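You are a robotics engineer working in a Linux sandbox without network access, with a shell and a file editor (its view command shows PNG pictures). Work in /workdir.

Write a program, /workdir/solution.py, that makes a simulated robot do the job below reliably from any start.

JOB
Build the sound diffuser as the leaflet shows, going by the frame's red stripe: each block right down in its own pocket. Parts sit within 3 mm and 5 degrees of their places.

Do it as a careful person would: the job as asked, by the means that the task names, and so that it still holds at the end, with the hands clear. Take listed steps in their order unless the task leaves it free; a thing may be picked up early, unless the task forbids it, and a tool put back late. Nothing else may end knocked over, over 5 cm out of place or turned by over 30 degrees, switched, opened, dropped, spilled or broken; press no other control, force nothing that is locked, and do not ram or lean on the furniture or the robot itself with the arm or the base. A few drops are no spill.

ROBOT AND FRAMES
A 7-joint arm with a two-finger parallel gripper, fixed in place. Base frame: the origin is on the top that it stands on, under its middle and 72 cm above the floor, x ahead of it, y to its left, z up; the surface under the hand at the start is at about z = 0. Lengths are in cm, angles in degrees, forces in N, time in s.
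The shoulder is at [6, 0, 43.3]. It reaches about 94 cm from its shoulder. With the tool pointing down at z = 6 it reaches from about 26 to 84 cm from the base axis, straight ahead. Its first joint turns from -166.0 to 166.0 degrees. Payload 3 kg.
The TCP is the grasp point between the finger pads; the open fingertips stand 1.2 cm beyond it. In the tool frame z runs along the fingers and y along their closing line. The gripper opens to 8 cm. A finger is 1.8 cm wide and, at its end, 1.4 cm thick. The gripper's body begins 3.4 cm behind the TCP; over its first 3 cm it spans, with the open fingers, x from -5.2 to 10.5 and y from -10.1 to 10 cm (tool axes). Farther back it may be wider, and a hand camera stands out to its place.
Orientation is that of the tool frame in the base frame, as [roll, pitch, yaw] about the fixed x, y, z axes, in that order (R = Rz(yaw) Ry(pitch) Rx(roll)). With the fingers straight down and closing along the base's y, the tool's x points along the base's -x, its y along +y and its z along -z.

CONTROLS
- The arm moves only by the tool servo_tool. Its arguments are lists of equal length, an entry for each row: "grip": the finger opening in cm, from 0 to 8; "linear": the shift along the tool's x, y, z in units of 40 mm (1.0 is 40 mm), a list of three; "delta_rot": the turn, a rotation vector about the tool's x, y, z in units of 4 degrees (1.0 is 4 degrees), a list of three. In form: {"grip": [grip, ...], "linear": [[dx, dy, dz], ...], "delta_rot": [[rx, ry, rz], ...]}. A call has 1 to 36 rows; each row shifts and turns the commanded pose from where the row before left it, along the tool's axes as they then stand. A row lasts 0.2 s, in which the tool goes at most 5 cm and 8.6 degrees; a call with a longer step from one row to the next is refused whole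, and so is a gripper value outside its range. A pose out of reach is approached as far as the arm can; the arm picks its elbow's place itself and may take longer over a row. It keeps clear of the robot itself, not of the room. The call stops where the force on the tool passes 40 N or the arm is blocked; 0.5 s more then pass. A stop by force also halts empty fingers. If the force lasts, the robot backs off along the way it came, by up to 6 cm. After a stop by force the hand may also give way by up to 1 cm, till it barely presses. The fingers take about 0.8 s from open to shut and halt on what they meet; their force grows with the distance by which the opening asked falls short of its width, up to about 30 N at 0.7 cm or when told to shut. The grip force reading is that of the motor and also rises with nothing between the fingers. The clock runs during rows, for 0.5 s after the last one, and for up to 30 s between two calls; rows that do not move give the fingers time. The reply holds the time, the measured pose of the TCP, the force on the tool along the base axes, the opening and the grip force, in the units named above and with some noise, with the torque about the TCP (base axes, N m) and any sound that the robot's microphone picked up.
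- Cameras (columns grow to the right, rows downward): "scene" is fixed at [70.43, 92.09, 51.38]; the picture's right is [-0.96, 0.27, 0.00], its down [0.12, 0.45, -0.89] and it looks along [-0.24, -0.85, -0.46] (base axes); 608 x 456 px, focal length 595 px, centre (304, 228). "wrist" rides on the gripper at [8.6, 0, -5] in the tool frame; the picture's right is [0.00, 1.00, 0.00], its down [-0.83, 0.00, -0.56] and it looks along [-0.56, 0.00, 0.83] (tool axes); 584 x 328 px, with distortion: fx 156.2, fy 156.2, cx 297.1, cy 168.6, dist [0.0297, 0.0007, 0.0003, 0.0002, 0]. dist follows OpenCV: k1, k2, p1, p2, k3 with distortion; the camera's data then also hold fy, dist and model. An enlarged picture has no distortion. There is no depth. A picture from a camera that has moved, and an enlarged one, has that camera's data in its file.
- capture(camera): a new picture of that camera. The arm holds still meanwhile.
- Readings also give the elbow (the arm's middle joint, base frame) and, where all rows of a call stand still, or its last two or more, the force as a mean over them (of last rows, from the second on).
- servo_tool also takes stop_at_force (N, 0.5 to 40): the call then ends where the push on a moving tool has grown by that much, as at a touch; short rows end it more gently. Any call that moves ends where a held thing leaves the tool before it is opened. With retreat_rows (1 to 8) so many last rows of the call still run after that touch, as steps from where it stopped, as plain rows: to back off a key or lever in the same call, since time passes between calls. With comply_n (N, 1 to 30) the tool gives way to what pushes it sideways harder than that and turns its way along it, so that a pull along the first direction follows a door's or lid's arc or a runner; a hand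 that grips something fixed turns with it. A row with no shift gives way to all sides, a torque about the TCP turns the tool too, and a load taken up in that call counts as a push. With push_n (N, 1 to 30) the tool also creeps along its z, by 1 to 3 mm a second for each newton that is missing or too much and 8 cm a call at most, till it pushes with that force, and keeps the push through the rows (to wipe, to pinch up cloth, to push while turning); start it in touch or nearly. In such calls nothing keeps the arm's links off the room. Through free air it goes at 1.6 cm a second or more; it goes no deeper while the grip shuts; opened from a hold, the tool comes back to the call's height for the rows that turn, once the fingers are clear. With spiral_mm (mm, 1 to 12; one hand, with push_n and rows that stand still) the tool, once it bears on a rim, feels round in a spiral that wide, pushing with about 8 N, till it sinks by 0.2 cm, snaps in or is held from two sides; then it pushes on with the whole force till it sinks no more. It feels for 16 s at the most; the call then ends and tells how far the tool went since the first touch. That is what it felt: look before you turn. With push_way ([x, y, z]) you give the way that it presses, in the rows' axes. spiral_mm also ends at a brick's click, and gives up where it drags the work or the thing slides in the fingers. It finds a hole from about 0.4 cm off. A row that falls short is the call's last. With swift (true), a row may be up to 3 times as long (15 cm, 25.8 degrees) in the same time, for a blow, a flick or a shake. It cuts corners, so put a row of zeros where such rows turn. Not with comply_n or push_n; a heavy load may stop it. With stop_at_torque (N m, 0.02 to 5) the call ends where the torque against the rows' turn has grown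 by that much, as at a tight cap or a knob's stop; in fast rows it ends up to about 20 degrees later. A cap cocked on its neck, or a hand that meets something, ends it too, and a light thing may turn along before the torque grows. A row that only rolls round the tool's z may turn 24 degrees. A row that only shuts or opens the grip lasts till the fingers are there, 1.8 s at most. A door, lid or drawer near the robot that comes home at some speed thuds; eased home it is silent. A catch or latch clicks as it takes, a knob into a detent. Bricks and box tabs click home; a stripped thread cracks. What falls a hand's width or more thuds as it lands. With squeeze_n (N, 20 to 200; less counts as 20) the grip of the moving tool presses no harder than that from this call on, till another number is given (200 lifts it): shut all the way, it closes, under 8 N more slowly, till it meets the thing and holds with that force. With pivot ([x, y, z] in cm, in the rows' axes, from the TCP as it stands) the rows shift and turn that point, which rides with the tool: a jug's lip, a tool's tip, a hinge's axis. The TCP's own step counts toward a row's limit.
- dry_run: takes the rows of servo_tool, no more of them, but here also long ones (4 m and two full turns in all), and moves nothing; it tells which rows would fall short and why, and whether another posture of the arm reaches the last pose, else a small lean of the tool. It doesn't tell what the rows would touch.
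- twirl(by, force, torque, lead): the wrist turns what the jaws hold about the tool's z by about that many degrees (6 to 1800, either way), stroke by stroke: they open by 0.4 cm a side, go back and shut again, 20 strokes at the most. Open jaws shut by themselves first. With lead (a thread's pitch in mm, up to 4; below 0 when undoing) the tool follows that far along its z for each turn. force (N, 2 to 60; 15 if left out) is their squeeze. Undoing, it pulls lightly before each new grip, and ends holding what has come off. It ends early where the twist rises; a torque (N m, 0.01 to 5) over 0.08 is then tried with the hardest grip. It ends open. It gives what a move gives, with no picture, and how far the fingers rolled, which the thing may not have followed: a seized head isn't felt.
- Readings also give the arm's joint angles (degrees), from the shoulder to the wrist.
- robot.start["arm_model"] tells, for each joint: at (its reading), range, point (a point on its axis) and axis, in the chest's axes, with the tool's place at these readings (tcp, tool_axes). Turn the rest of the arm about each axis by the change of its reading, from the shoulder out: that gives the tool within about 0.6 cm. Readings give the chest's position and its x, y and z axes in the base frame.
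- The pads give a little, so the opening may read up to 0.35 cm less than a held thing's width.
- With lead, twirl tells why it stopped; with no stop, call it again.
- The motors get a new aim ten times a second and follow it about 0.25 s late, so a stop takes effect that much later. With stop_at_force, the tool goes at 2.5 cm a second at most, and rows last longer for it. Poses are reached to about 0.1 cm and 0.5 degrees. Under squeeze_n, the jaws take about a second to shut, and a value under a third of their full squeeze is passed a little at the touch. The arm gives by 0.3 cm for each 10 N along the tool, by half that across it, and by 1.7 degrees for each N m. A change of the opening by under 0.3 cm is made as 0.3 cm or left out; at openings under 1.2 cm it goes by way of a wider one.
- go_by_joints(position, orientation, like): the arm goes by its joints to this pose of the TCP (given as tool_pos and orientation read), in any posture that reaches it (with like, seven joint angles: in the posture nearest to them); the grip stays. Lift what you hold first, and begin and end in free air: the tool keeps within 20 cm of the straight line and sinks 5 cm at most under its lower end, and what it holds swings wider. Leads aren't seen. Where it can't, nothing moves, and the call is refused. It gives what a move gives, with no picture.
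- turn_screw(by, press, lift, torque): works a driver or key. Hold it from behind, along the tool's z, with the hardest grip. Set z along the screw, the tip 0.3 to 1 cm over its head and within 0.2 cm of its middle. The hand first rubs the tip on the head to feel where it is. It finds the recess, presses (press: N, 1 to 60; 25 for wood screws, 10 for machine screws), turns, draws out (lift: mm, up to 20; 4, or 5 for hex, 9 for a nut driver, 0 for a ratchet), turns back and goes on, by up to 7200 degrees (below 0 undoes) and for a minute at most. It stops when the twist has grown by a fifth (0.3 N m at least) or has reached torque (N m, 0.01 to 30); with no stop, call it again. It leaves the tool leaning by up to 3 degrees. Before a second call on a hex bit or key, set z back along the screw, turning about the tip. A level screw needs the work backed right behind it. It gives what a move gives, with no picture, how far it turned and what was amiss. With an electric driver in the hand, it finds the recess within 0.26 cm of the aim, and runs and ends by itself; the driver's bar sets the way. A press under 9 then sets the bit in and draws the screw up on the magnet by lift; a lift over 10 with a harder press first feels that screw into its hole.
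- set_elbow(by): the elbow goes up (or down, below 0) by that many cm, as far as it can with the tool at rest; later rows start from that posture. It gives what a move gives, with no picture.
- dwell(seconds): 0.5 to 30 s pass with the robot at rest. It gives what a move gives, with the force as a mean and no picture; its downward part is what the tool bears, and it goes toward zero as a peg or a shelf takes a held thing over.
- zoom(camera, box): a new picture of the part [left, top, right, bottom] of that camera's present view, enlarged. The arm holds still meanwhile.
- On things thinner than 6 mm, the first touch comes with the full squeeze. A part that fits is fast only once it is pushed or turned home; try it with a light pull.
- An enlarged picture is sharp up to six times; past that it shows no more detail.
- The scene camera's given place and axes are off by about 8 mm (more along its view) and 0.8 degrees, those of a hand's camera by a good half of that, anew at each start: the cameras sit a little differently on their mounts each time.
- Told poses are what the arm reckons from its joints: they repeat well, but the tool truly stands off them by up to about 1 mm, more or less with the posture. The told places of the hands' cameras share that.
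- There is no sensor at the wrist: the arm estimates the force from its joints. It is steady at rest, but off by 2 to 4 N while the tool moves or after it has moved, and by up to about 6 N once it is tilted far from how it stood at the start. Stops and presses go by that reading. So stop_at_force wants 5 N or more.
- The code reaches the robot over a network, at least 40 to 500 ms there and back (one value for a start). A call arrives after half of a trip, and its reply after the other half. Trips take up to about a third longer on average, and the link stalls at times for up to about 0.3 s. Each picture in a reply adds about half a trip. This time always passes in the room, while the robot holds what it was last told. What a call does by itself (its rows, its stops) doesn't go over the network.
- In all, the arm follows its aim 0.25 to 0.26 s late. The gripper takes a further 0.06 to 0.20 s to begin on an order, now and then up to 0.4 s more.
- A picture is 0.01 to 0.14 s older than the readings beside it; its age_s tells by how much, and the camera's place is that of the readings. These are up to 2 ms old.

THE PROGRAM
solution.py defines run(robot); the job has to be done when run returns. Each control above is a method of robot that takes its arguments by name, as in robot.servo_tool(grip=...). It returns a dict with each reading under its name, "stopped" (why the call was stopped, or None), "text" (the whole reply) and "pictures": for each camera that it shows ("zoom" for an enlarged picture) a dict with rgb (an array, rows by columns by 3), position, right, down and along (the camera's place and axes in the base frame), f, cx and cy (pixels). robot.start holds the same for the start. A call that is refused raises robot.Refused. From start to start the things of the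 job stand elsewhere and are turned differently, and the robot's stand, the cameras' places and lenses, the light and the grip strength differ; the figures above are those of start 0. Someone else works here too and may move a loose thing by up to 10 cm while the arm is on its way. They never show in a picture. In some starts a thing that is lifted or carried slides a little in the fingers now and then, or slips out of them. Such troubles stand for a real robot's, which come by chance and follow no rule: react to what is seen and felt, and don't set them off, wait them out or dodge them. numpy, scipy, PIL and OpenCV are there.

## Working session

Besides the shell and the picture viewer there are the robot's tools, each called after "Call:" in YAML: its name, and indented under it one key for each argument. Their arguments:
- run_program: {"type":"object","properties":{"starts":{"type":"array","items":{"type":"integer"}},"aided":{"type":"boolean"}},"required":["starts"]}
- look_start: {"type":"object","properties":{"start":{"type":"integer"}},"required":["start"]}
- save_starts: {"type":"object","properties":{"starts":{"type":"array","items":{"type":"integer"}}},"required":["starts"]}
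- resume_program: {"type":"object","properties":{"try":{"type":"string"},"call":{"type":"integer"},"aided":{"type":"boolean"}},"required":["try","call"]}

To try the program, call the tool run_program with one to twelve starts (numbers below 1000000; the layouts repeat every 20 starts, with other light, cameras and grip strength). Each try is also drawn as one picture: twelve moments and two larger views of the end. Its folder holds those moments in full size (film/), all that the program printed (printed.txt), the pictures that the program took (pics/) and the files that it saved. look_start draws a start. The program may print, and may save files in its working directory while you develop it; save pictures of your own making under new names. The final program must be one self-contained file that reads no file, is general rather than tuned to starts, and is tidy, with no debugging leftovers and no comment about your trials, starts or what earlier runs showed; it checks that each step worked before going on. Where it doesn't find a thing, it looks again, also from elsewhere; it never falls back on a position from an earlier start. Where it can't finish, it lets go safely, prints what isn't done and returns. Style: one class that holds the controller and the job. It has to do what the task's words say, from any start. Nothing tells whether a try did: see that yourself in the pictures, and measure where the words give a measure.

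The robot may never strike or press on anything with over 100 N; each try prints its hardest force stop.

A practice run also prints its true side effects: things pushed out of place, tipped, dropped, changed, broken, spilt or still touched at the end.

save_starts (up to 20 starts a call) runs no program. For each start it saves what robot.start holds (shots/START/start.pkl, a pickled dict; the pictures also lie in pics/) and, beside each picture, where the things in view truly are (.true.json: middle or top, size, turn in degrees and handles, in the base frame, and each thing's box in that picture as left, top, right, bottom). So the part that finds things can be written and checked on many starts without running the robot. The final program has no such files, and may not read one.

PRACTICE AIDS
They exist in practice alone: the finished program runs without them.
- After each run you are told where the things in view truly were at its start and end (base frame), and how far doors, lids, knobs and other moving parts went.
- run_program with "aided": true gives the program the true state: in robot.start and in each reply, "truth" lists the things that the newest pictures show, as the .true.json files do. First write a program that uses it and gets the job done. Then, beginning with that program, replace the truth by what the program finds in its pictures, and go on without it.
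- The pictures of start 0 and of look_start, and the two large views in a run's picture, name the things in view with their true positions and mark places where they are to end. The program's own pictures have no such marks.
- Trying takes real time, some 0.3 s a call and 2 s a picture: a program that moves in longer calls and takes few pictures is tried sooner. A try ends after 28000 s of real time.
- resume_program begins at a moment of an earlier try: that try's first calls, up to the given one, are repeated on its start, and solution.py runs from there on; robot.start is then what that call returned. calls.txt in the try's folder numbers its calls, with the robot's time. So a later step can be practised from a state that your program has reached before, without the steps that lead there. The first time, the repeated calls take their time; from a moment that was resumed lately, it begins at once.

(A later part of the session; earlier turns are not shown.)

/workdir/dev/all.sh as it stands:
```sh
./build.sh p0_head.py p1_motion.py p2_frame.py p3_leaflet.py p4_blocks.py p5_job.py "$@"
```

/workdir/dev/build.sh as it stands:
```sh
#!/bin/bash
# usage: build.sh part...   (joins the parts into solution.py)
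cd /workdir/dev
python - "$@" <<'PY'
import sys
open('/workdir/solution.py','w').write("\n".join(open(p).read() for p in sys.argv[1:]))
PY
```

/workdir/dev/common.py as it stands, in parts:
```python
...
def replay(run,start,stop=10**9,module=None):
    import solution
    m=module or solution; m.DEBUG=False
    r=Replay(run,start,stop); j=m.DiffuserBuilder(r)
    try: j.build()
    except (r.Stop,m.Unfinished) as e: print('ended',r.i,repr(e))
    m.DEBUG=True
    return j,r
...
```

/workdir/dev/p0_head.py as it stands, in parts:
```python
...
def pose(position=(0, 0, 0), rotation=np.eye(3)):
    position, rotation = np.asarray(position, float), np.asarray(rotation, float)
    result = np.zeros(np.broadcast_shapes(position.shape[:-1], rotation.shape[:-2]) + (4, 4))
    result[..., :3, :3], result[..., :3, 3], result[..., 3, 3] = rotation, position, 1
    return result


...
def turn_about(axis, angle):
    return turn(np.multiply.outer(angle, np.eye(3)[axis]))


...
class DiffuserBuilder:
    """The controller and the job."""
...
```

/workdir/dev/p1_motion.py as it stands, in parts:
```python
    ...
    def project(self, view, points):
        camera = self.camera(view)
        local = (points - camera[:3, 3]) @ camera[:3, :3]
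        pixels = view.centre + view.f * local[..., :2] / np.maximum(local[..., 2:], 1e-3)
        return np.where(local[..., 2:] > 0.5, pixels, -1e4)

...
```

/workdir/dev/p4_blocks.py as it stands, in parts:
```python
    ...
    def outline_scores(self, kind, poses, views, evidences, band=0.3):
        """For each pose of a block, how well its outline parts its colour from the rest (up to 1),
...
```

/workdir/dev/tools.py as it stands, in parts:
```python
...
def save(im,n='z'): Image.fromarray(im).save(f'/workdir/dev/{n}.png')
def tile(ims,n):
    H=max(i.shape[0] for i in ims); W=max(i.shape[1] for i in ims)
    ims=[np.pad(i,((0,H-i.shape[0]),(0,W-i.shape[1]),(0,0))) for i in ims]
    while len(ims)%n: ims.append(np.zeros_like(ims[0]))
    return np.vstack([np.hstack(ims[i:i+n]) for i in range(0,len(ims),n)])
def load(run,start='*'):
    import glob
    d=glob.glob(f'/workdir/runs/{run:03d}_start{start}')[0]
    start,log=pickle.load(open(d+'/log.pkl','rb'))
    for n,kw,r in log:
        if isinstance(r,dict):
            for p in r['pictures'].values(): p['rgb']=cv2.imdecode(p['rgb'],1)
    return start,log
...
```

```bash
cd /workdir/runs; ls 012_start5 012_start5/film | head -40; grep -v "^  \(refined\|down\|in hand\|frame\|left\|insert\)\|elbow" 012_start11/debug.txt | cut -c1-220
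```

```text
012_start5:
calls.txt
debug.txt
film
film.png
log.pkl
pics
printed.txt
solution.py

012_start5/film:
00_0s.png
01_45s.png
02_87s.png
03_148s.png
04_212s.png
05_304s.png
06_429s.png
07_596s.png
08_783s.png
09_972s.png
10_1135s.png
11_1288s.png
frame [56.89 19.68  2.69] 0.98
calibrated [56.777 19.468  2.095] -134.85 0.92 6 [-0.43 -0.3   0.49] [-0.05  0.2   0.47]
white [205.30469 190.7251  183.85547]
  parking 91 91 101
94.9 move cream [39.3 11.5  2.5] to (2, 1) lean [10. 10.] cost 2.8
122.2 move orange [39.3  1.8  3.5] to [46.1 32.9  2.3] lean [-0. -0.] cost 6.0
  found orange 0.86 [39.47  4.87  3.5 ] 0.0 0.87
146.7 move orange [39.5  4.9  3.5] to [46.1 32.9  2.3] lean [10. 10.] cost 6.8
  park True [ 0.    0.   -0.03] [-3.0, 0.4, 0.6]
175.5 move cream [34.5  6.7  2.5] to (2, 3) lean [10. 10.] cost 2.0
200.7 move brown [41.  -9.   5.5] to [39.1 25.8  4.3] lean [10. 10.] cost 5.5
  FORCED DROP at [40.4  2.8 19.2] brown
  found brown 0.88 [40.25  2.68  5.56] 0.0 0.94
229.5 move brown [40.3  2.7  5.6] to [39.1 25.8  4.3] lean [10. 10.] cost 5.5
  park True [0.14 0.01 0.01] [-2.0, 1.4, 2.1]
256.2 move cream [44.1 -3.   2.5] to (0, 1) lean [-10. -10.] cost 2.9
  FORCED DROP at [44.2 -2.9  5.6] cream
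    reposture [20.7, -20.6, 0.9, 142.3, 0.2, 58.3, 1.1] 290.2
  found cream 0.9 [44.18 -2.98  2.51] 0.0 0.59
299.8 move cream [44.2 -3.   2.5] to (0, 1) lean [-10. -10.] cost 2.8
  FORCED DROP at [50.1  3.3 15.4] cream
  found cream 0.87 [51.67  5.93  2.91] 90.0 0.81
330.4 move brown [69.6 32.1  5.5] to [53.2 40.   4.3] lean [0. 0.] cost 5.0
  park True [ 0.02  0.02 -0.03] [-1.5, 0.2, 1.5]
355.1 move teal [79.2 22.5  4.5] to [43.3 41.4  3.3] lean [0. 0.] cost 5.1
  park True [ 0.02 -0.    0.01] [-2.4, 0.0, 0.5]
380.6 move cream [74.4 27.3  2.5] to (0, 1) lean [-0.  0.] cost 0.7
405.8 move teal [69.6 41.7  4.5] to [54.6 49.9  3.3] lean [-0. -0.] cost 5.2
  park True [0.11 0.01 0.01] [-1.8, -0.2, 1.0]
429.5 move brown [79.2 41.8  5.5] to [29.2 27.2  4.3] lean [-30. -30.] cost 8.5
  park True [ 0.09 -0.06  0.09] [-1.8, -0.9, 1.7]
454.4 move cream [74.4 36.9  2.5] to (3, 0) lean [-0. -0.] cost 1.7
  FORCED DROP at [58.1 29.3 14.7] cream
  found cream 0.82 [56.81 30.1   4.37] 0.0 0.85
487.9 move cream [56.8 30.1  4.4] to (3, 0) lean [-0. -0.] cost 0.8
513.7 move teal [48.9  1.9  4.5] to [36.2 34.3  3.3] lean [-0. -0.] cost 5.7
  found teal 0.95 [48.56  1.07  4.46] 0.0 0.93
530.5 move teal [48.6  1.1  4.5] to [36.2 34.3  3.3] lean [ 0. -0.] cost 5.7
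  park True [0.07 0.03 0.01] [-0.5, 0.3, 2.1]
557.2 move teal [44.1  6.6  4.5] to [41.  -9.   4.5] lean [10. 10.] cost 5.9
  FORCED DROP at [43.1  1.6 16.8] teal
  found teal 0.96 [43.03  1.51  4.52] 0.0 0.98
586.9 move cream [51.6  6.   2.9] to [41. -9.  3.] lean [-15.  57.] cost 12.6
  FORCED DROP at [51.4  5.2  8.3] cream
  found cream 0.77 [51.68  6.02  2.91] 90.0 0.73
617.4 move cream [51.7  6.   2.9] to [41. -9.  3.] lean [-15.  57.] cost 12.4
  park True [-0.05  0.06 -0.21] [-2.3, -0.7, 0.3]
  found cream 0.82 [41.04 -8.92  2.52] 0.0 0.67
660.6 move cream [41.  -8.9  2.5] to (1, 4) lean [-0. -0.] cost 1.5
697.9 move orange [64.7 36.9  3.5] to (3, 3) lean [ 0. -0.] cost 0.0
723.8 move orange [46.2 32.8  2.3] to (0, 3) lean [-0. -0.] cost 0.7
747.7 move orange [79.2 32.1  3.5] to (1, 0) lean [-10. -10.] cost 1.3
771.0 move orange [34.5 -2.9  3.5] to (2, 4) lean [-0.  0.] cost 2.2
795.9 move orange [29.6  1.9  3.5] to (3, 1) lean [10. 10.] cost 2.5
  !! 395 servo_tool stopped in row 4: the held thing left the tool; the commanded pose is now the measured one [] [33.23, 2.08, 13.03] [42.2, 11.2, -31.0, 170.7, 4.1, 8.1, -36.6]
  found orange 0.94 [31.05  3.07  3.54] 0.0 0.96
824.5 move orange [31.1  3.1  3.5] to (3, 1) lean [10. 10.] cost 2.3
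853.3 move teal [54.7 49.8  3.2] to (2, 2) lean [-0. -0.] cost 0.1
878.0 move teal [43.2 41.3  3.2] to (0, 0) lean [-0. -0.] cost 0.1
  !! 437 servo_tool stopped in row 5: the held thing left the tool; the commanded pose is now the measured one [] [43.31, 41.33, 12.96] [29.1, 34.2, 16.8, 123.1, -22.7, 25.7, -71.1]
  found teal 0.96 [43.41 41.35  3.31] 0.0 0.96
903.3 move teal [43.4 41.4  3.3] to (0, 0) lean [-0. -0.] cost 0.1
931.0 move teal [36.3 34.2  3.3] to (0, 4) lean [-0. -0.] cost 0.3
957.8 move teal [43.   1.5  4.5] to (1, 3) lean [-0.  0.] cost 0.5
983.1 move teal [84.  37.   4.5] to [43.3 41.4  3.3] lean [-37. -37.] cost 9.6
  park True [0.03 0.02 0.02] [-0.4, -0.2, 0.6]
1009.2 move teal [43.3 41.4  3.3] to (3, 4) lean [-0. -0.] cost 1.0
1034.9 move brown [53.2 39.9  4.3] to (3, 2) lean [-0. -0.] cost 0.0
  !! 516 servo_tool stopped in row 5: the held thing left the tool; the commanded pose is now the measured one [] [53.19, 39.92, 15.0] [42.9, 36.7, -2.7, 111.1, 2.6, 32.2, -96.7]
  found brown 0.79 [58.17 37.69  2.42] 90.0 0.47
1058.0 move brown [39.1 25.7  4.3] to (3, 2) lean [-0. -0.] cost 0.2
1085.7 move brown [29.3 27.1  4.3] to (2, 0) lean [10. 10.] cost 0.6
  !! 543 servo_tool stopped in row 13: the held thing left the tool; the commanded pose is now the measured one [] [42.0, 27.08, 20.07] [73.7, 15.7, -34.8, 139.7, 12.6, 38.0, -16.4]
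  found brown 0.78 [42.3  23.52  3.23] 66.0 0.89
1115.7 move brown [74.3 46.6  5.5] to [47.5 42.8  4.3] lean [-20. -20.] cost 6.5
  park True [-0.04 -0.01 -0.05] [-2.2, -0.4, 1.3]
1146.3 move brown [47.6 42.7  4.3] to (0, 2) lean [-0. -0.] cost 0.1
1172.9 move brown [58.2 37.7  2.4] to [47.5 42.8  4.3] lean [ 37. -53.] cost 7.7
  !! 586 servo_tool stopped in row 9: the held thing left the tool; the commanded pose is now the measured one [] [55.29, 39.04, 19.83] [73.0, 36.1, -31.9, 115.9, -41.2, 26.7, -70.6]
  found brown 0.89 [43.44 38.88  1.69] 90.0 0.95
1206.1 move brown [43.4 38.9  1.7] to [53.2 40.   4.3] lean [ 45. -45.] cost 7.5
  park True [ 0.03 -0.05 -0.  ] [-0.9, 0.6, 2.3]
1237.8 move brown [53.3 39.9  4.3] to (1, 1) lean [-0. -0.] cost 0.1
1265.2 move brown [42.3 23.5  3.2] to [46.1 32.9  4.3] lean [  6. -60.] cost 9.5
  park True [ 0.09 -0.03  0.06] [-1.2, 2.4, -0.4]
1298.0 move brown [46.3 32.9  4.3] to (2, 0) lean [-0. -0.] cost 0.4
The diffuser is built.
```

View /workdir/runs/012_start11/film.png

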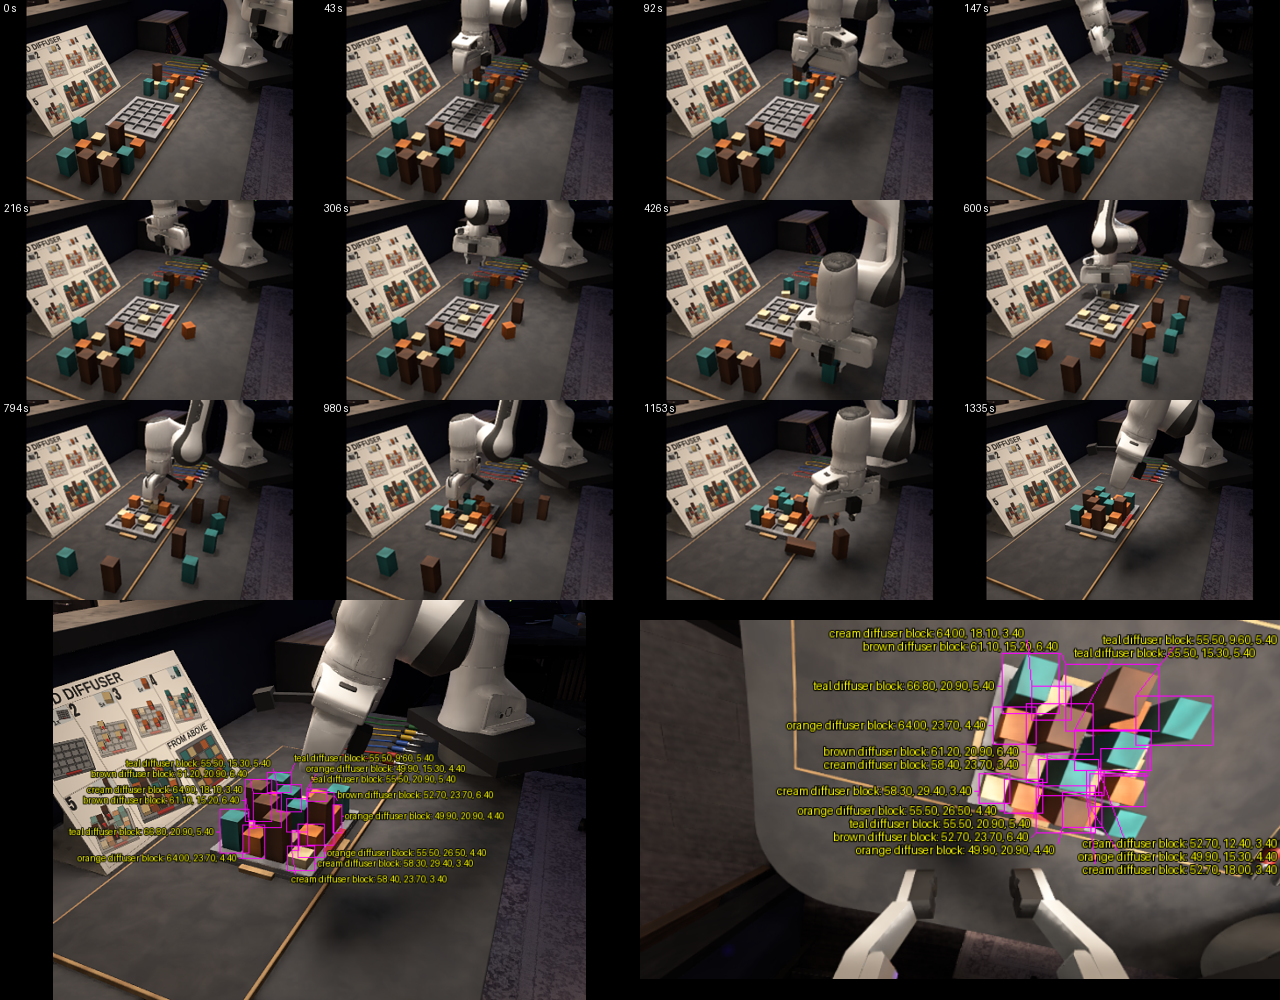

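```bash
cd /workdir/runs; cat > ../dev/odd.py <<'E'
import sys,re
# prints only the unusual lines of a debug log, with the move they belong to
for d in sys.argv[1:]:
    print('==',d); last=None
    for l in open(f'/workdir/runs/{d}/debug.txt').read().splitlines():
        if ' move ' in l: last=l; 
        if ' move ' in l and 'drag' not in l: continue
        n=[float(x) for x in re.findall(r'-?\d+\.?\d*(?:e-?\d+)?',l)]
        k=l.split()[0] if l.split() else ''
        ok=False
        if k=='refined': ok=max(map(abs,n[:3]))<.35 and n[3]>.55 and l.endswith('[]')
        if k=='down': ok='False' in l
        if k=='in': ok=max(map(abs,n[:3]))<.4 and max(map(abs,n[3:6]))<4 and max(n[6:8])>.55
        if k=='frame': ok=n[-1]>.5 if len(n)==4 else n[3]>.5
        if k=='insert': ok=n[2]<.3
        if k=='left': ok=max(map(abs,n[:3]))<.35 and n[3]>.5
        if k=='park': ok='True' in l and abs(n[2])<.3
        if k in('elbow','white','parking'): ok=True
        if not ok:
            if last and last!=l: print(last)
            last=None; print(re.sub(r'; the commanded pose is now the measured one| servo_tool stopped in','',l)[:150])
E
python ../dev/odd.py 012_start5 012_start6 012_start10
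```

```text
== 012_start5
calibrated [56.95  19.524  2.094] -134.98 0.91 6 [-0.21  0.33  0.83] [-0.19 -0.28  0.08]
  seed teal [ 79.         -19.           0.69392652] 0.36 1 0.69
  seed teal [ 76.         -14.           0.69392652] 0.31 1 0.69
95.0 move cream [39.5 11.5  2.5] to (2, 1) lean [10. 10.] cost 2.8
  insert [0.07 0.   0.73] [2.1, 0.9, 0.3] [-0.11, 0.36, 0.14] True
206.4 move cream [74.6 27.4  2.5] to (0, 1) lean [10. 10.] cost 2.1
  !! 101 row 4: the held thing left the tool [] [74.42, 27.32, 11.18] [11.7, 58.7, 14.7, 78.4, -32.4, 42.8, -97.4]
  found cream 0.9 [73.9  27.15  2.49] 0.0 0.85
235.1 move cream [73.9 27.2  2.5] to (0, 1) lean [10. 10.] cost 1.6
  insert [0.07 0.01 0.73] [0.3, -1.1, 0.7] [0.08, 0.0, 0.42] True
  insert [0.06 0.   0.67] [1.0, -1.1, 0.3] [-0.18, 0.22, 0.23] True
387.2 move cream [44.3 -2.9  2.5] to (1, 4) lean [10. 10.] cost 1.6
  found cream 0.84 [49.02 -9.27  2.5 ] 0.0 0.82
443.3 move orange [64.9 37.   3.4] to (3, 3) lean [-0.  0.] cost 0.0
  FORCED DROP at [64.8 37.  13.8] orange
  found orange 0.93 [64.93 37.02  3.52] 0.0 0.86
504.6 move orange [46.4 32.8  2.2] to (0, 3) lean [-0. -0.] cost 0.7
  FORCED DROP at [58.4 12.3 17.2] orange
  found orange 0.77 [60.02 12.84  4.79] 90.0 0.81
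650.9 move brown [79.4 41.8  5.5] to [46.3 33.   4.3] lean [-20. -20.] cost 8.4
  !! 312 row 9: the held thing left the tool [] [46.31, 32.92, 10.18] [-16.6, 51.0, 45.5, 125.2, -35.7, 28.6, -82.5]
  park True [0.03 0.1  1.85] [0.5, -1.7, 1.1]
  found brown 0.9 [46.37 32.96  4.3 ] 0.0 0.97
686.8 move orange [80.3 32.   3.5] to (3, 1) lean [10. 10.] cost 2.7
  insert [0.04 0.03 0.67] [0.4, -1.2, 2.8] [0.12, 0.22, 0.3] True
  insert [-0.01  0.01  0.62] [1.4, -0.4, -0.2] [-0.14, 0.13, 0.33] True
  insert [0.   0.01 0.65] [2.4, -1.2, 0.6] [-0.05, 0.45, 0.16] True
  found orange 0.9 [64.97 36.95  3.49] 0.0 0.78
810.0 move teal [44.3  6.7  4.4] to (0, 4) lean [-0. -0.] cost 0.4
  FORCED DROP at [44.2  6.7  8.4] teal
  in hand [-0.04 -0.    0.04] [ 0.1 -0.2 -0. ] [0.43 0.5  0.85]
  park True [ 0.06 -0.01  1.75] [3.5, -1.0, 1.0]
  found teal 0.96 [29.46 27.25  3.33] 0.0 0.98
848.5 move teal [38.  35.8  3.3] to (0, 0) lean [0. 0.] cost 0.4
  FORCED DROP at [45.9 31.8 17.5] teal
  refit brown [38.8 25.4  4.3] [-0.48 -0.4  -0.08]
  refit brown [46.8 33.2  4.3] [ 0.38  0.28 -0.05]
  found teal 0.79 [45.65 24.52  3.27] 50.0 0.98
944.1 move teal [45.7 24.5  3.3] to [37.9 35.8  3.3] lean [ 3. 53.] cost 7.0
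  FORCED DROP at [46.4 23.7  7.2] teal
  in hand [ 1.71 -0.   -0.1 ] [-0.   7.8 -0. ] [0.   0.33 0.8 ]
  no room for the hand
  in hand [ 1.68  0.01 -1.59] [-0.   8.8 -0. ] [0.   0.69 0.82]
  no room for the hand
  in hand [-0.3  -0.01  0.18] [ 0.  -5.1 -0. ] [1.   1.   0.87]
  no room for the hand
  found teal 0.92 [58.02 43.22  1.69] 90.0 0.99
1066.0 move teal [58.  43.2  1.7] to [44.9 42.9  3.7] lean [-15.  56.] cost 12.1
  found teal 0.96 [44.09 43.61  3.27] 0.0 0.98
1248.4 move brown [46.3 32.9  4.3] to (2, 0) lean [-0. -0.] cost 0.1
  there? cream [64.1 18.1  3.4] 0.46 0.5
The diffuser is built.
== 012_start6
calibrated [56.953 19.456  2.274] -134.9 0.89 6 [-0.05 -0.04  0.74] [0.51 0.24 0.27]
  seed cream [40.         12.          2.87421137] 0.69 3 0.63
  found cream 0.63 [39.44 11.5   2.75] 0.0 0.58
153.3 move cream [34.6  6.7  2.6] to (2, 3) lean [10. 10.] cost 1.9
  in hand [-0.03  0.   -0.09] [ 0.1 -0.1  0.1] [0.5  0.52 0.53]
179.8 move teal [49.1  2.   4.6] to [39.3 25.8  3.5] lean [ 0. -0.] cost 5.4
  FORCED DROP at [49.   1.8 12.3] teal
  found teal 0.95 [48.99  1.8   4.64] 0.0 0.98
238.3 move cream [44.3 -3.   2.6] to (1, 4) lean [10. 10.] cost 2.1
  FORCED DROP at [44.2 -3.  11.7] cream
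  found cream 0.85 [44.21 -2.87  2.65] 0.0 0.72
269.1 move cream [44.2 -2.9  2.6] to (1, 4) lean [10. 10.] cost 2.0
  refined [ 0.02 -0.03 -0.  ] 0.54 []
  FORCED DROP at [44.4 -2.9  5.9] cream
  found cream 0.85 [44.19 -3.03  2.62] 0.0 0.73
302.0 move cream [44.2 -3.   2.6] to (1, 4) lean [10. 10.] cost 2.1
  refined [-0.01 -0.02 -0.  ] 0.45 [('cream', array([44.2, -3. ,  2.6]))]
  found cream 0.84 [44.19 -3.03  2.6 ] 0.0 0.71
321.2 move cream [44.2 -3.   2.6] to (1, 4) lean [10. 10.] cost 2.1
  refined [ 0.   -0.05 -0.01] 0.52 []
  insert [0.02 0.02 0.64] [0.8, -2.0, 1.9] [0.24, -0.1, -0.12] True
486.1 move cream [74.5 36.9  2.7] to (3, 0) lean [-0.  0.] cost 1.7
  insert [0.02 0.   0.69] [-0.8, -2.2, 4.4] [0.29, -0.18, -0.12] True
  insert [-0.   -0.02  0.64] [-0.5, -3.1, 2.9] [0.27, -0.04, -0.05] True
  insert [0.03 0.   0.61] [-1.0, -1.8, 1.1] [0.19, -0.12, -0.03] True
  no room for the hand
  no room for the hand
  no room for the hand
  found cream 0.89 [33.24 20.47  1.34] 0.0 0.77
590.9 move cream [33.2 20.5  1.3] to (3, 0) lean [0. 0.] cost 2.7
  insert [-0.05  0.01  0.64] [0.1, -0.8, 2.6] [0.07, -0.06, -0.09] True
  insert [0.   0.01 0.7 ] [0.3, -1.9, 2.1] [0.2, -0.03, -0.05] True
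  insert [-0.02  0.05  0.65] [-0.5, -1.2, 2.5] [0.11, -0.09, -0.1] True
  no room for the hand
  no room for the hand
  no room for the hand
  found cream 0.81 [33.42 20.32  1.43] 0.0 0.61
673.2 move cream [33.4 20.3  1.4] to (3, 0) lean [0. 0.] cost 2.7
  refined [-0.1   0.08 -0.01] 0.5 []
  insert [-0.03 -0.02  0.6 ] [-0.3, -1.3, 3.8] [0.22, 0.04, -0.06] True
  insert [-0.04  0.02  0.67] [-2.0, -1.8, 4.1] [0.13, -0.16, -0.02] True
774.3 move orange [34.6 -3.   3.6] to (1, 0) lean [10. 10.] cost 1.1
  FORCED DROP at [34.7 -2.9  6.7] orange
  in hand [ 0.18 -0.02 -1.79] [-0.2 10.6 -0.1] [0.38 0.68 0.82]
  found orange 0.91 [46.24 32.8   2.44] 0.0 0.97
930.1 move teal [39.2 25.9  3.4] to (1, 3) lean [-0. -0.] cost 0.3
  FORCED DROP at [39.1 26.   8.9] teal
  refit orange [55.5 26.4  4.1] [ 0.11 -0.13 -0.43]
  found teal 0.95 [39.18 25.88  3.42] 0.0 0.94
1104.6 move brown [53.2 40.   4.5] to (3, 2) lean [0. 0.] cost 0.0
  FORCED DROP at [53.2 39.9 16.2] brown
  found brown 0.93 [53.19 39.93  4.48] 0.0 0.98
1163.6 move brown [53.2 39.9  4.5] to (3, 2) lean [-0.  0.] cost 0.0
  insert [0.03 0.09 0.64] [-1.2, -2.0, 4.2] [0.32, -0.15, 0.03] True
1254.0 move brown [46.3 32.6  4.4] to (2, 0) lean [-0. -0.] cost 0.1
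The diffuser is built.
== 012_start10
calibrated [56.858 19.441  2.138] -135.18 0.92 6 [ 0.13  0.14 -0.41] [0.8  0.1  0.01]
  seed cream [39.         12.          3.73815035] 0.7 3 0.65
  found cream 0.65 [39.47 11.62  3.42] 54.0 0.43
  seed teal [ 76.         -14.           0.73815035] 0.34 1 0.68
  seed teal [ 79.         -19.           0.73815035] 0.32 1 0.69
  seed orange [65.         37.          5.73815035] 0.8 3 0.7
137.9 move cream [39.5 11.6  3.4] to (2, 1) lean [-23.  30.] cost 6.1
  in hand [ 0.29  0.01 -1.66] [-0.   8.8  0. ] [0.2  0.52 0.77]
  in hand [ 0.   -0.03  0.02] [0.  0.2 0. ] [0.52 0.45 0.75]
  insert [0.06 0.04 0.78] [-1.6, 0.6, -0.2] [-0.26, -0.34, 0.07] True
  in hand [-0.   -0.01 -0.  ] [0.  0.2 0. ] [0.52 0.45 0.72]
  insert [0.02 0.06 0.77] [-0.6, 1.7, 0.0] [-0.17, -0.17, 0.13] True
  in hand [-0.   -0.   -0.01] [ 0.  -0.1  0. ] [0.52 0.52 0.71]
  insert [0.03 0.17 0.77] [-0.8, 1.1, 2.2] [0.03, -0.06, 0.05] True
  in hand [ 0.01  0.   -0.  ] [-0.  -0.1  0.1] [0.5  0.48 0.8 ]
  found cream 0.77 [52.81 40.82  1.73] 90.0 0.74
227.4 move cream [52.8 40.8  1.7] to [46.3 32.9  1.8] lean [-15.  57.] cost 10.6
  found cream 0.85 [46.31 32.89  1.4 ] 0.0 0.68
275.7 move cream [46.3 32.9  1.4] to (3, 0) lean [ 0. -0.] cost 0.8
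  refined [ 0.01 -0.04 -0.  ] 0.5 []
333.4 move teal [79.2 22.4  4.5] to [39.2 25.9  3.3] lean [ 0. -0.] cost 5.3
  FORCED DROP at [39.2 26.1 16. ] teal
  found teal 0.96 [39.17 26.02  3.34] 0.0 0.97
369.5 move cream [74.4 27.3  2.5] to (2, 3) lean [-0. -0.] cost 0.7
  in hand [-0.01 -0.    0.06] [ 0.  -0.2  0. ] [0.52 0.5  0.39]
573.0 move orange [64.8 36.9  3.6] to (3, 3) lean [ 0. -0.] cost 0.0
  found orange 0.89 [67.19 30.74  3.58] 0.0 0.84
602.7 move orange [67.2 30.7  3.6] to (3, 3) lean [-0. -0.] cost 0.0
  FORCED DROP at [54.8 23.6 16.6] orange
  there? teal [39.2 26.   3.3] 0.18 3.38
  gone teal [39.2 26.   3.3]
  found teal 0.84 [37.62 28.13  3.31] 0.0 0.77
  found orange 0.8 [41.27 24.62  1.7 ] 90.0 0.9
675.1 move orange [34.5 -3.   3.5] to (1, 0) lean [10. 10.] cost 1.1
  insert [0.05 0.06 0.65] [-1.2, 1.3, 1.6] [-0.17, 0.0, 0.12] True
746.3 move orange [79.2 32.   3.6] to (3, 1) lean [-10. -10.] cost 2.2
  in hand [-0.07 -0.02  0.02] [-0.1  1.7 -0.1] [0.52 0.35 0.42]
805.8 move orange [41.3 24.6  1.7] to [28.1  3.7  3.8] lean [-15.  62.] cost 11.9
  found orange 0.81 [28.19  4.32  3.47] 0.0 0.83
973.0 move teal [44.3  6.6  4.5] to (0, 4) lean [-0. -0.] cost 0.4
  FORCED DROP at [44.2  6.7 10.2] teal
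  found teal 0.95 [44.18  6.69  4.55] 0.0 0.87
1128.3 move brown [46.2 32.8  4.3] to (3, 2) lean [-0. -0.] cost 0.0
  insert [0.03 0.   0.69] [-0.7, 1.3, 0.0] [-0.19, 0.1, 0.11] True
  there? brown [52.6 23.7  6.4] 0.4 0.69
  found brown 0.79 [52.6  23.63  6.44] 0.0 0.7
1245.5 move brown [74.5 46.5  5.6] to [53.4 40.   4.3] lean [-20. -20.] cost 6.9
  refined [ 0.04  0.06 -0.  ] 0.54 []
1270.8 move brown [53.5 40.   4.3] to (2, 0) lean [-0. -0.] cost 0.1
  FORCED DROP at [57.9 32.2 20.1] brown
  found brown 0.89 [48.65 42.76  1.75] 90.0 0.95
1303.2 move brown [48.6 42.8  1.8] to [46.3 32.9  4.3] lean [ 37. -53.] cost 8.4
  refined [ 0.05 -0.   -0.  ] 0.53 []
1342.5 move brown [46.4 32.8  4.3] to (2, 0) lean [-0. -0.] cost 0.4
The diffuser is built.
```

```bash
cd /workdir/runs; sed -n '/^486.1/,/^7[0-9][0-9].* move orange/p' 012_start6/debug.txt | cut -c1-130 | head -70; python - <<'E'
import json,glob
f=glob.glob('/workdir/shots/6/pics/*scene*.true.json')[0]; d=json.load(open(f)); d=d if isinstance(d,list) else d['things']
for t in d[:3]: print(t)
print([t['name'] for t in d if 'block' not in t['name']])
E
```

```text
486.1 move cream [74.5 36.9  2.7] to (3, 0) lean [-0.  0.] cost 1.7
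    elbow [25.1, 15.9, 19.7, 152.3, 17.6, 28.4, -151.8] [-0.02  0.08 -0.05] 488.0
  refined [ 0.04 -0.01 -0.  ] 1.0 []
  down False [ 0.   -0.04 -0.08] [ 0.2 -0.1  0.1]
  in hand [-0.04  0.   -0.11] [ 0.2 -0.9  0.1] [1.   0.52 0.67]
  frame [56.93 19.54] -134.7 0.88 [0.014 0.016]
  insert [0.02 0.   0.69] [-0.8, -2.2, 4.4] [0.29, -0.18, -0.12] True
  in hand [-0. -0. -0.] [ 0.1 -0.   0. ] [1.   0.52 0.66]
  frame [56.92 19.52] -134.68 0.79 [0.014 0.018]
  insert [-0.   -0.02  0.64] [-0.5, -3.1, 2.9] [0.27, -0.04, -0.05] True
  in hand [ 0.   -0.    0.01] [ 0.  -0.5  0. ] [1.   0.69 0.68]
  frame [56.96 19.54] -134.71 0.82 [0.014 0.017]
  insert [0.03 0.   0.61] [-1.0, -1.8, 1.1] [0.19, -0.12, -0.03] True
  in hand [-0.01  0.   -0.  ] [ 0.  -0.3  0. ] [1.   0.32 0.72]
  no room for the hand
  in hand [-0. -0. -0.] [ 0. -0.  0.] [1.   1.   0.75]
  no room for the hand
  in hand [-0.01  0.   -0.  ] [-0.1  0.   0. ] [1.   0.6  0.73]
  no room for the hand
  found cream 0.89 [33.24 20.47  1.34] 0.0 0.77
562.9 move brown [29.3 27.2  4.4] to [44.9 42.8  4.5] lean [-10. -10.] cost 205.5
  refined [-0.06  0.08  0.  ] 1.0 []
  down False [ 0.04 -0.03  0.03] [0.  0.1 0. ]
  in hand [-0.01  0.    0.05] [ 0.  -0.1 -0. ] [1.   0.79 0.82]
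  park True [ 0.02  0.06 -0.05] [1.5, -2.3, 3.1]
  left [-0.01  0.05 -0.12] 1.0
590.9 move cream [33.2 20.5  1.3] to (3, 0) lean [0. 0.] cost 2.7
  refined [ 0.05  0.18 -0.01] 0.68 []
  down False [-0.03 -0.04 -0.02] [-0.1  0.  -0.1]
  in hand [0.12 0.   0.02] [-0.  -0.7  0. ] [1.   0.61 0.66]
  frame [56.98 19.59] -134.7 0.79 [0.016 0.018]
  insert [-0.05  0.01  0.64] [0.1, -0.8, 2.6] [0.07, -0.06, -0.09] True
  in hand [ 0.01 -0.    0.  ] [-0.  -0.1  0. ] [1.   0.48 0.66]
  frame [56.97 19.59] -134.7 0.82 [0.015 0.016]
  insert [0.   0.01 0.7 ] [0.3, -1.9, 2.1] [0.2, -0.03, -0.05] True
  in hand [ 0.   -0.   -0.27] [-0.   0.5 -0. ] [1.   0.6  0.64]
  frame [56.98 19.6 ] -134.7 0.84 [0.015 0.017]
  insert [-0.02  0.05  0.65] [-0.5, -1.2, 2.5] [0.11, -0.09, -0.1] True
  in hand [-0.01  0.    0.01] [ 0.3 -0.4  0.1] [1.   0.74 0.74]
  no room for the hand
  in hand [ 0.  0. -0.] [ 0.1 -0.   0.1] [1.   0.45 0.71]
  no room for the hand
  in hand [ 0. -0. -0.] [ 0.1 -0.   0. ] [1.   1.   0.72]
  no room for the hand
    elbow [65.2, -3.3, -34.9, 155.5, -4.6, 27.2, -85.2] [0. 0. 0.] 664.4
  found cream 0.81 [33.42 20.32  1.43] 0.0 0.61
673.2 move cream [33.4 20.3  1.4] to (3, 0) lean [0. 0.] cost 2.7
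  refined [-0.1   0.08 -0.01] 0.5 []
  down False [-0.01  0.04 -0.06] [ 0.   0.5 -0.1]
  in hand [-0.05 -0.01 -0.02] [-0.2 -0.7 -0.1] [1.   0.61 0.69]
  frame [57.05 19.59] -134.83 0.91 [0.015 0.016]
  insert [-0.03 -0.02  0.6 ] [-0.3, -1.3, 3.8] [0.22, 0.04, -0.06] True
  in hand [-0.  0. -0.] [-0.1 -0.  -0.1] [1.   0.69 0.67]
  frame [57.04 19.57] -134.88 0.85 [0.015 0.017]
  insert [-0.04  0.02  0.67] [-2.0, -1.8, 4.1] [0.13, -0.16, -0.02] True
  in hand [0. 0. 0.] [-0.   0.1 -0. ] [1.   1.   0.65]
  frame [57.01 19.58] -134.88 0.83 [0.013 0.017]
  insert [-0.03  0.01 -0.03] [0.4, -3.7, 3.1] [0.48, -0.09, 0.02] False
  left [-0.    0.   -0.13] 0.95
722.4 move orange [64.9 36.8  3.7] to (3, 3) lean [-0.  0.] cost 0.0
{'name': 'teal diffuser block', 'centre': [79.3, 22.5, 4.5], 'size': [3.4, 3.4, 6.6], 'yaw': -140.0, 'tilt': 0, 'foot_top_z': [1.2, 7.8], 'box': [87, 297, 133, 362]}
{'name': 'cream diffuser block', 'centre': [44.3, -3.0, 2.5], 'size': [3.4, 3.4, 2.6], 'yaw': -133.0, 'tilt': 0, 'foot_top_z': [1.2, 3.8], 'box': [263, 219, 272, 238]}
{'name': 'brown diffuser block', 'centre': [69.7, 32.1, 5.5], 'size': [3.4, 3.4, 8.6], 'yaw': -137.0, 'tilt': 0, 'foot_top_z': [1.2, 9.8], 'box': [197, 293, 238, 374]}
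[]
```

```bash
cd /workdir/dev; python - <<'E'
import tools
for s in (6,5,10):
    st,log=tools.load(12,s)
    for i,(n,k,r) in enumerate(log):
        if n=='servo_tool' and r['stopped'] and k.get('stop_at_force') in (8,12,16) and k['grip'][0]==0:
            print(s,i+1,r['time_s'],k['stop_at_force'],r['tool_pos'],r['orientation'],r['ft_force'],r['ft_torque'])
E
sed -n 255,258p ../runs/012_start6/calls.txt | cut -c1-200
cat > /workdir/solution.py <<'E'
import numpy as np
from scipy.spatial.transform import Rotation
def run(robot):
    r=robot.start
    R=Rotation.from_euler('xyz',r['orientation'],degrees=True).as_matrix()
    print(r['tool_pos'],r['time_s'])
    r=robot.servo_tool(grip=[0]*10,linear=[[0,0,0]]*10,delta_rot=[[0,0,0]]*10,push_n=10,spiral_mm=3,push_way=(-R[2]).tolist())
    print(r['text'])
E
```

```text
6 159 345.2 8 [52.74, 12.29, 5.48] [-179.9, -8.7, -135.0] [0.8, -2.0, 1.9] [0.24, -0.1, -0.12]
6 240 511.4 8 [58.42, 29.38, 5.51] [179.6, 0.9, -44.7] [-0.8, -2.2, 4.4] [0.29, -0.18, -0.12]
6 245 521.3 12 [58.42, 29.38, 5.49] [180.0, 1.0, -44.7] [-0.5, -3.1, 2.9] [0.27, -0.04, -0.05]
6 250 531.5 16 [58.46, 29.38, 5.47] [179.7, 1.1, -44.9] [-1.0, -1.8, 1.1] [0.19, -0.12, -0.03]
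6 287 618.1 8 [58.31, 29.53, 5.19] [180.0, 0.6, -44.7] [0.1, -0.8, 2.6] [0.07, -0.06, -0.09]
6 292 627.7 12 [58.35, 29.54, 5.21] [180.0, 1.0, -44.9] [0.3, -1.9, 2.1] [0.2, -0.03, -0.05]
6 297 637.7 16 [58.37, 29.62, 5.43] [-179.7, -0.1, -44.7] [-0.5, -1.2, 2.5] [0.11, -0.09, -0.1]
6 323 699.5 8 [58.49, 29.47, 5.18] [-179.9, 0.3, -44.4] [-0.3, -1.3, 3.8] [0.22, 0.04, -0.06]
6 328 709.2 12 [58.5, 29.51, 5.24] [-179.9, 0.3, -44.9] [-2.0, -1.8, 4.1] [0.13, -0.16, -0.02]
6 346 745.5 8 [49.98, 20.91, 5.57] [-180.0, 0.5, -44.7] [-1.2, -1.5, 3.1] [0.26, -0.22, -0.02]
6 559 1187.0 8 [52.76, 23.63, 10.25] [-179.6, -0.1, -44.5] [-1.2, -2.0, 4.2] [0.32, -0.15, 0.03]
5 50 117.5 8 [58.38, 23.72, 5.65] [-179.7, -9.1, -45.4] [2.1, 0.9, 0.3] [-0.11, 0.36, 0.14]
5 80 179.3 8 [52.65, 17.99, 4.66] [180.0, -11.6, -135.2] [1.0, -0.3, 1.5] [0.04, 0.04, 0.35]
5 119 260.4 8 [63.96, 18.1, 5.26] [179.6, -9.7, -44.8] [0.3, -1.1, 0.7] [0.08, 0.0, 0.42]
5 124 269.4 12 [63.95, 18.09, 5.21] [-179.9, -9.2, -45.0] [1.0, -1.1, 0.3] [-0.18, 0.22, 0.23]
5 154 328.9 8 [58.36, 29.27, 4.61] [180.0, 10.9, -135.1] [2.6, -0.7, 1.8] [-0.18, 0.41, 0.32]
5 332 712.9 8 [55.53, 26.48, 7.37] [179.9, -10.4, -44.7] [0.4, -1.2, 2.8] [0.12, 0.22, 0.3]
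5 337 722.7 12 [55.49, 26.48, 7.3] [-180.0, -10.0, -44.8] [1.4, -0.4, -0.2] [-0.14, 0.13, 0.33]
5 342 732.8 16 [55.49, 26.48, 7.32] [-179.8, -10.5, -44.8] [2.4, -1.2, 0.6] [-0.05, 0.45, 0.16]
10 68 178.8 8 [57.39, 24.79, 6.83] [-179.9, -39.4, -45.3] [-1.6, 0.6, -0.2] [-0.26, -0.34, 0.07]
10 73 188.6 12 [57.36, 24.83, 6.81] [-179.6, -39.5, -45.6] [-0.6, 1.7, 0.0] [-0.17, -0.17, 0.13]
10 78 198.6 16 [57.37, 24.93, 6.82] [179.8, -39.6, -45.5] [-0.8, 1.1, 2.2] [0.03, -0.06, 0.05]
10 234 570.0 8 [52.65, 12.32, 4.89] [180.0, 2.0, -135.1] [0.2, 1.4, 0.4] [-0.2, -0.06, 0.09]
10 289 703.0 8 [63.98, 23.81, 6.12] [-179.6, -9.1, 134.7] [-1.2, 1.3, 1.6] [-0.17, 0.0, 0.12]
10 375 908.4 8 [49.87, 15.19, 6.13] [180.0, -9.3, -135.1] [1.2, 1.6, 1.9] [-0.15, 0.08, 0.05]
10 483 1154.7 8 [52.8, 23.61, 10.23] [-179.9, 0.3, -45.3] [-0.7, 1.3, 0.0] [-0.19, 0.1, 0.11]
255 541.1 s servo_tool
256 541.3 s zoom
257 549.5 s servo_tool
258 550.5 s servo_tool
```

Call:
resume_program:
  try: "012_start6"
  call: 240

```text
start 6: the program ran to its end; ended at 519 s after 1 calls; force stops 0; side effects: tile block10 is still touched; picture: runs/013_start6/film.png
truly, at the start (base frame, cm): teal diffuser block middle [79.3, 22.5, 4.5], turned -140.0 degrees; cream diffuser block middle [44.3, -3.0, 2.5], turned -133.0 degrees; brown diffuser block middle [69.7, 32.1, 5.5], turned -137.0 degrees; orange diffuser block middle [79.3, 32.1, 3.5], turned -130.0 degrees; teal diffuser block middle [69.7, 41.7, 4.5], turned -134.0 degrees; orange diffuser block middle [34.6, -3.0, 3.5], turned -138.0 degrees; brown diffuser block middle [40.1, -13.4, 5.5], turned -88.0 degrees; teal diffuser block middle [44.3, 6.6, 4.5], turned -135.0 degrees; cream diffuser block middle [34.6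, 6.6, 2.5], turned -139.0 degrees; brown diffuser block middle [74.5, 46.5, 5.5], turned -132.0 degrees; cream diffuser block middle [74.5, 36.9, 2.5], turned -136.0 degrees; teal diffuser block middle [49.1, 1.8, 4.5], turned -140.0 degrees; cream diffuser block middle [39.5, 11.5, 2.5], turned -133.0 degrees; orange diffuser block middle [29.8, 1.8, 3.5], turned -137.0 degrees; cream diffuser block middle [74.5, 27.3, 2.5], turned -130.0 degrees; orange diffuser block middle [64.9, 36.9, 3.5], turned -134.0 degrees
truly, at the end (base frame, cm): teal diffuser block middle [37.8, 35.7, 3.3], turned -90.0 degrees; brown diffuser block middle [53.3, 39.9, 4.3], turned -135.0 degrees; orange diffuser block middle [79.3, 32.1, 3.5], turned -130.0 degrees; teal diffuser block middle [54.8, 49.7, 3.3], turned -135.0 degrees; brown diffuser block middle [40.1, -13.4, 5.5], turned -88.0 degrees; cream diffuser block middle [52.7, 18.0, 3.4], turned -135.0 degrees; brown diffuser block middle [74.5, 46.5, 5.5], turned -132.0 degrees; cream diffuser block middle [58.4, 29.3, 3.4], turned -134.0 degrees; teal diffuser block middle [39.2, 25.8, 3.3], turned -90.0 degrees; cream diffuser block middle [64.1, 18.0, 3.4], turned -135.0 degrees; orange diffuser block middle [29.8, 1.8, 3.5], turned -137.0 degrees; cream diffuser block middle [58.4, 23.7, 3.4], turned -135.0 degrees; orange diffuser block middle [64.9, 36.9, 3.5], turned -134.0 degrees; brown diffuser block middle [29.4, 27.1, 4.3], turned 0.0 degrees; orange diffuser block middle [46.3, 32.9, 2.3], turned -90.0 degrees; teal diffuser block middle [84.1, 36.9, 4.5], turned -135.0 degrees
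[58.41, 29.38, 5.52] 511.4
time_s: 519.2
tool_pos: [58.49, 29.28, 4.78]
orientation: [-179.7, 1.0, -44.2]
ft_force: [1.5, -1.6, 2.8]
mean force: [-1.01, -2.4, 9.28]
ft_torque: [0.21, 0.09, -0.09]
width: 3.33
gripper_force: 25.9
joint angles: [31.3, 48.8, -1.8, 109.1, 6.5, 22.3, -111.8]
elbow: [31.11, 14.9, 57.9]
joints allow a turn about the tool's z of: [260.0, -140.0]
the tool went since the first touch: [0.07, -0.15, 0.0]
chest position: [-0.0, -0.01, 43.29]
chest axes: [[1.0, -0.0001, 0.0], [0.0001, 1.0, 0.0], [0.0, 0.0, 1.0]]
stopped in row 10: it sank and bears again, or is held from two sides; the commanded pose is now the measured one
```

```bash
cd /workdir/dev; ./all.sh rec.py; cat tools.py | head -40; cat > t11.py <<'E'
from common import *
import solution
out=[]
for s in (10,6):
    got=[]
    orig=DiffuserBuilder.best_block_at
    def spy(self,kind,seed,views,ev):
        r=orig(self,kind,seed,views,ev)
        if kind=='cream' and norm(seed[:2]-(39.5,11.5))<3: got.append((views,ev,r,seed))
        return r
    DiffuserBuilder.best_block_at=spy
    j,r=replay(12,s,42)
    DiffuserBuilder.best_block_at=orig
    views,ev,(sc,P),seed=got[0]
    T=pose((39.5,11.5,2.5+j.frame[2,3]-2.1),turn_about(2,-133))
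    print(s,sc,[j.outline_scores('cream',np.array([T,P]),[v],[e],.25) for v,e in zip(views,ev)])
    for v,e in zip(views,ev):
        c=j.project(v,T[None,:3,3])[0].astype(int); sl=np.s_[max(c[1]-55,0):c[1]+55,max(c[0]-55,0):c[0]+55]
        a=np.uint8(v.rgb)[sl]; b=np.uint8(np.dstack([e[0]]*3)*127+128)[sl]
        out+=[cv2.resize(x,(220,220)) for x in (a,b)]
tools.save(tools.tile(out,6))
E
python t11.py
```

```text
import numpy as np, cv2, pickle, json
from PIL import Image
from scipy.spatial.transform import Rotation as Rot
def proj(p,P):
    d=np.asarray(P,float)-p['position']; z=d@p['along']; x=d@p['right']/z; y=d@p['down']/z
    if 'dist' in p:
        k1,k2,p1,p2,k3=p['dist']; r2=x*x+y*y; g=1+k1*r2+k2*r2*r2
        x,y=x*g+2*p1*x*y+p2*(r2+2*x*x), y*g+p1*(r2+2*y*y)+2*p2*x*y
    u=np.stack([p['cx']+p['f']*x-.5,p['cy']+p.get('fy',p['f'])*y-.5],-1); u[z<=0]=-1e4
    return u
def ortho(p,O,a,b,ra,rb,s):
    A,B=np.meshgrid(np.arange(*ra,1/s),np.arange(*rb,1/s))
    P=np.array(O)+A[...,None]*np.array(a)+B[...,None]*np.array(b)
    u=proj(p,P).astype(np.float32)
    return cv2.remap(p['rgb'],u[...,0],u[...,1],cv2.INTER_LINEAR)
def grid(im,ra,rb,s,step):
    im=im.copy()
    for a in range(int(np.ceil(ra[0]/step))*step,int(ra[1]),step):
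        x=int(round((a-ra[0])*s)); im[::4,x]=(0,255,0); cv2.putText(im,str(a),(x+2,10),0,.35,(255,255,0))
    for b in range(int(np.ceil(rb[0]/step))*step,int(rb[1]),step):
        y=int(round((b-rb[0])*s)); im[y,::4]=(0,255,0); cv2.putText(im,str(b),(2,y-2),0,.35,(255,255,0))
    return im
def pic(r): return list(r['pictures'].values())[0]
def save(im,n='z'): Image.fromarray(im).save(f'/workdir/dev/{n}.png')
def tile(ims,n):
    H=max(i.shape[0] for i in ims); W=max(i.shape[1] for i in ims)
    ims=[np.pad(i,((0,H-i.shape[0]),(0,W-i.shape[1]),(0,0))) for i in ims]
    while len(ims)%n: ims.append(np.zeros_like(ims[0]))
    return np.vstack([np.hstack(ims[i:i+n]) for i in range(0,len(ims),n)])
def load(run,start='*'):
    import glob
    d=glob.glob(f'/workdir/runs/{run:03d}_start{start}')[0]
    start,log=pickle.load(open(d+'/log.pkl','rb'))
    for n,kw,r in log:
        if isinstance(r,dict):
            for p in r['pictures'].values(): p['rgb']=cv2.imdecode(p['rgb'],1)
    return start,log
def shots(log):
    "list of (index, picture, last reading)"
    out=[];last=None
frame [57.44 19.27  2.1 ] 0.97
calibrated [56.858 19.441  2.138] -135.18 0.92 6 [ 0.13  0.14 -0.41] [0.8  0.1  0.01]
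white [182.72412 173.79297 169.04883]
ended 42 Stop()
10 0.6482239066229927 [(array([0.39777788, 0.58682828]), array([0.8125, 1.    ])), (array([0.36608324, 0.60836167]), array([1.125, 1.125])), (array([0.62269559, 0.82969742]), array([1.125, 1.125]))]
frame [56.84 19.4   2.83] 0.96
calibrated [56.953 19.456  2.274] -134.9 0.89 6 [-0.05 -0.04  0.74] [0.51 0.24 0.27]
white [185.63867 170.96045 160.85156]
ended 42 Stop()
6 0.6252811043350784 [(array([0.39999793, 0.57043351]), array([0.8125, 1.    ])), (array([0.47291989, 0.55325155]), array([1.125, 1.125])), (array([0.46944752, 0.62161727]), array([1.125, 1.125]))]
```

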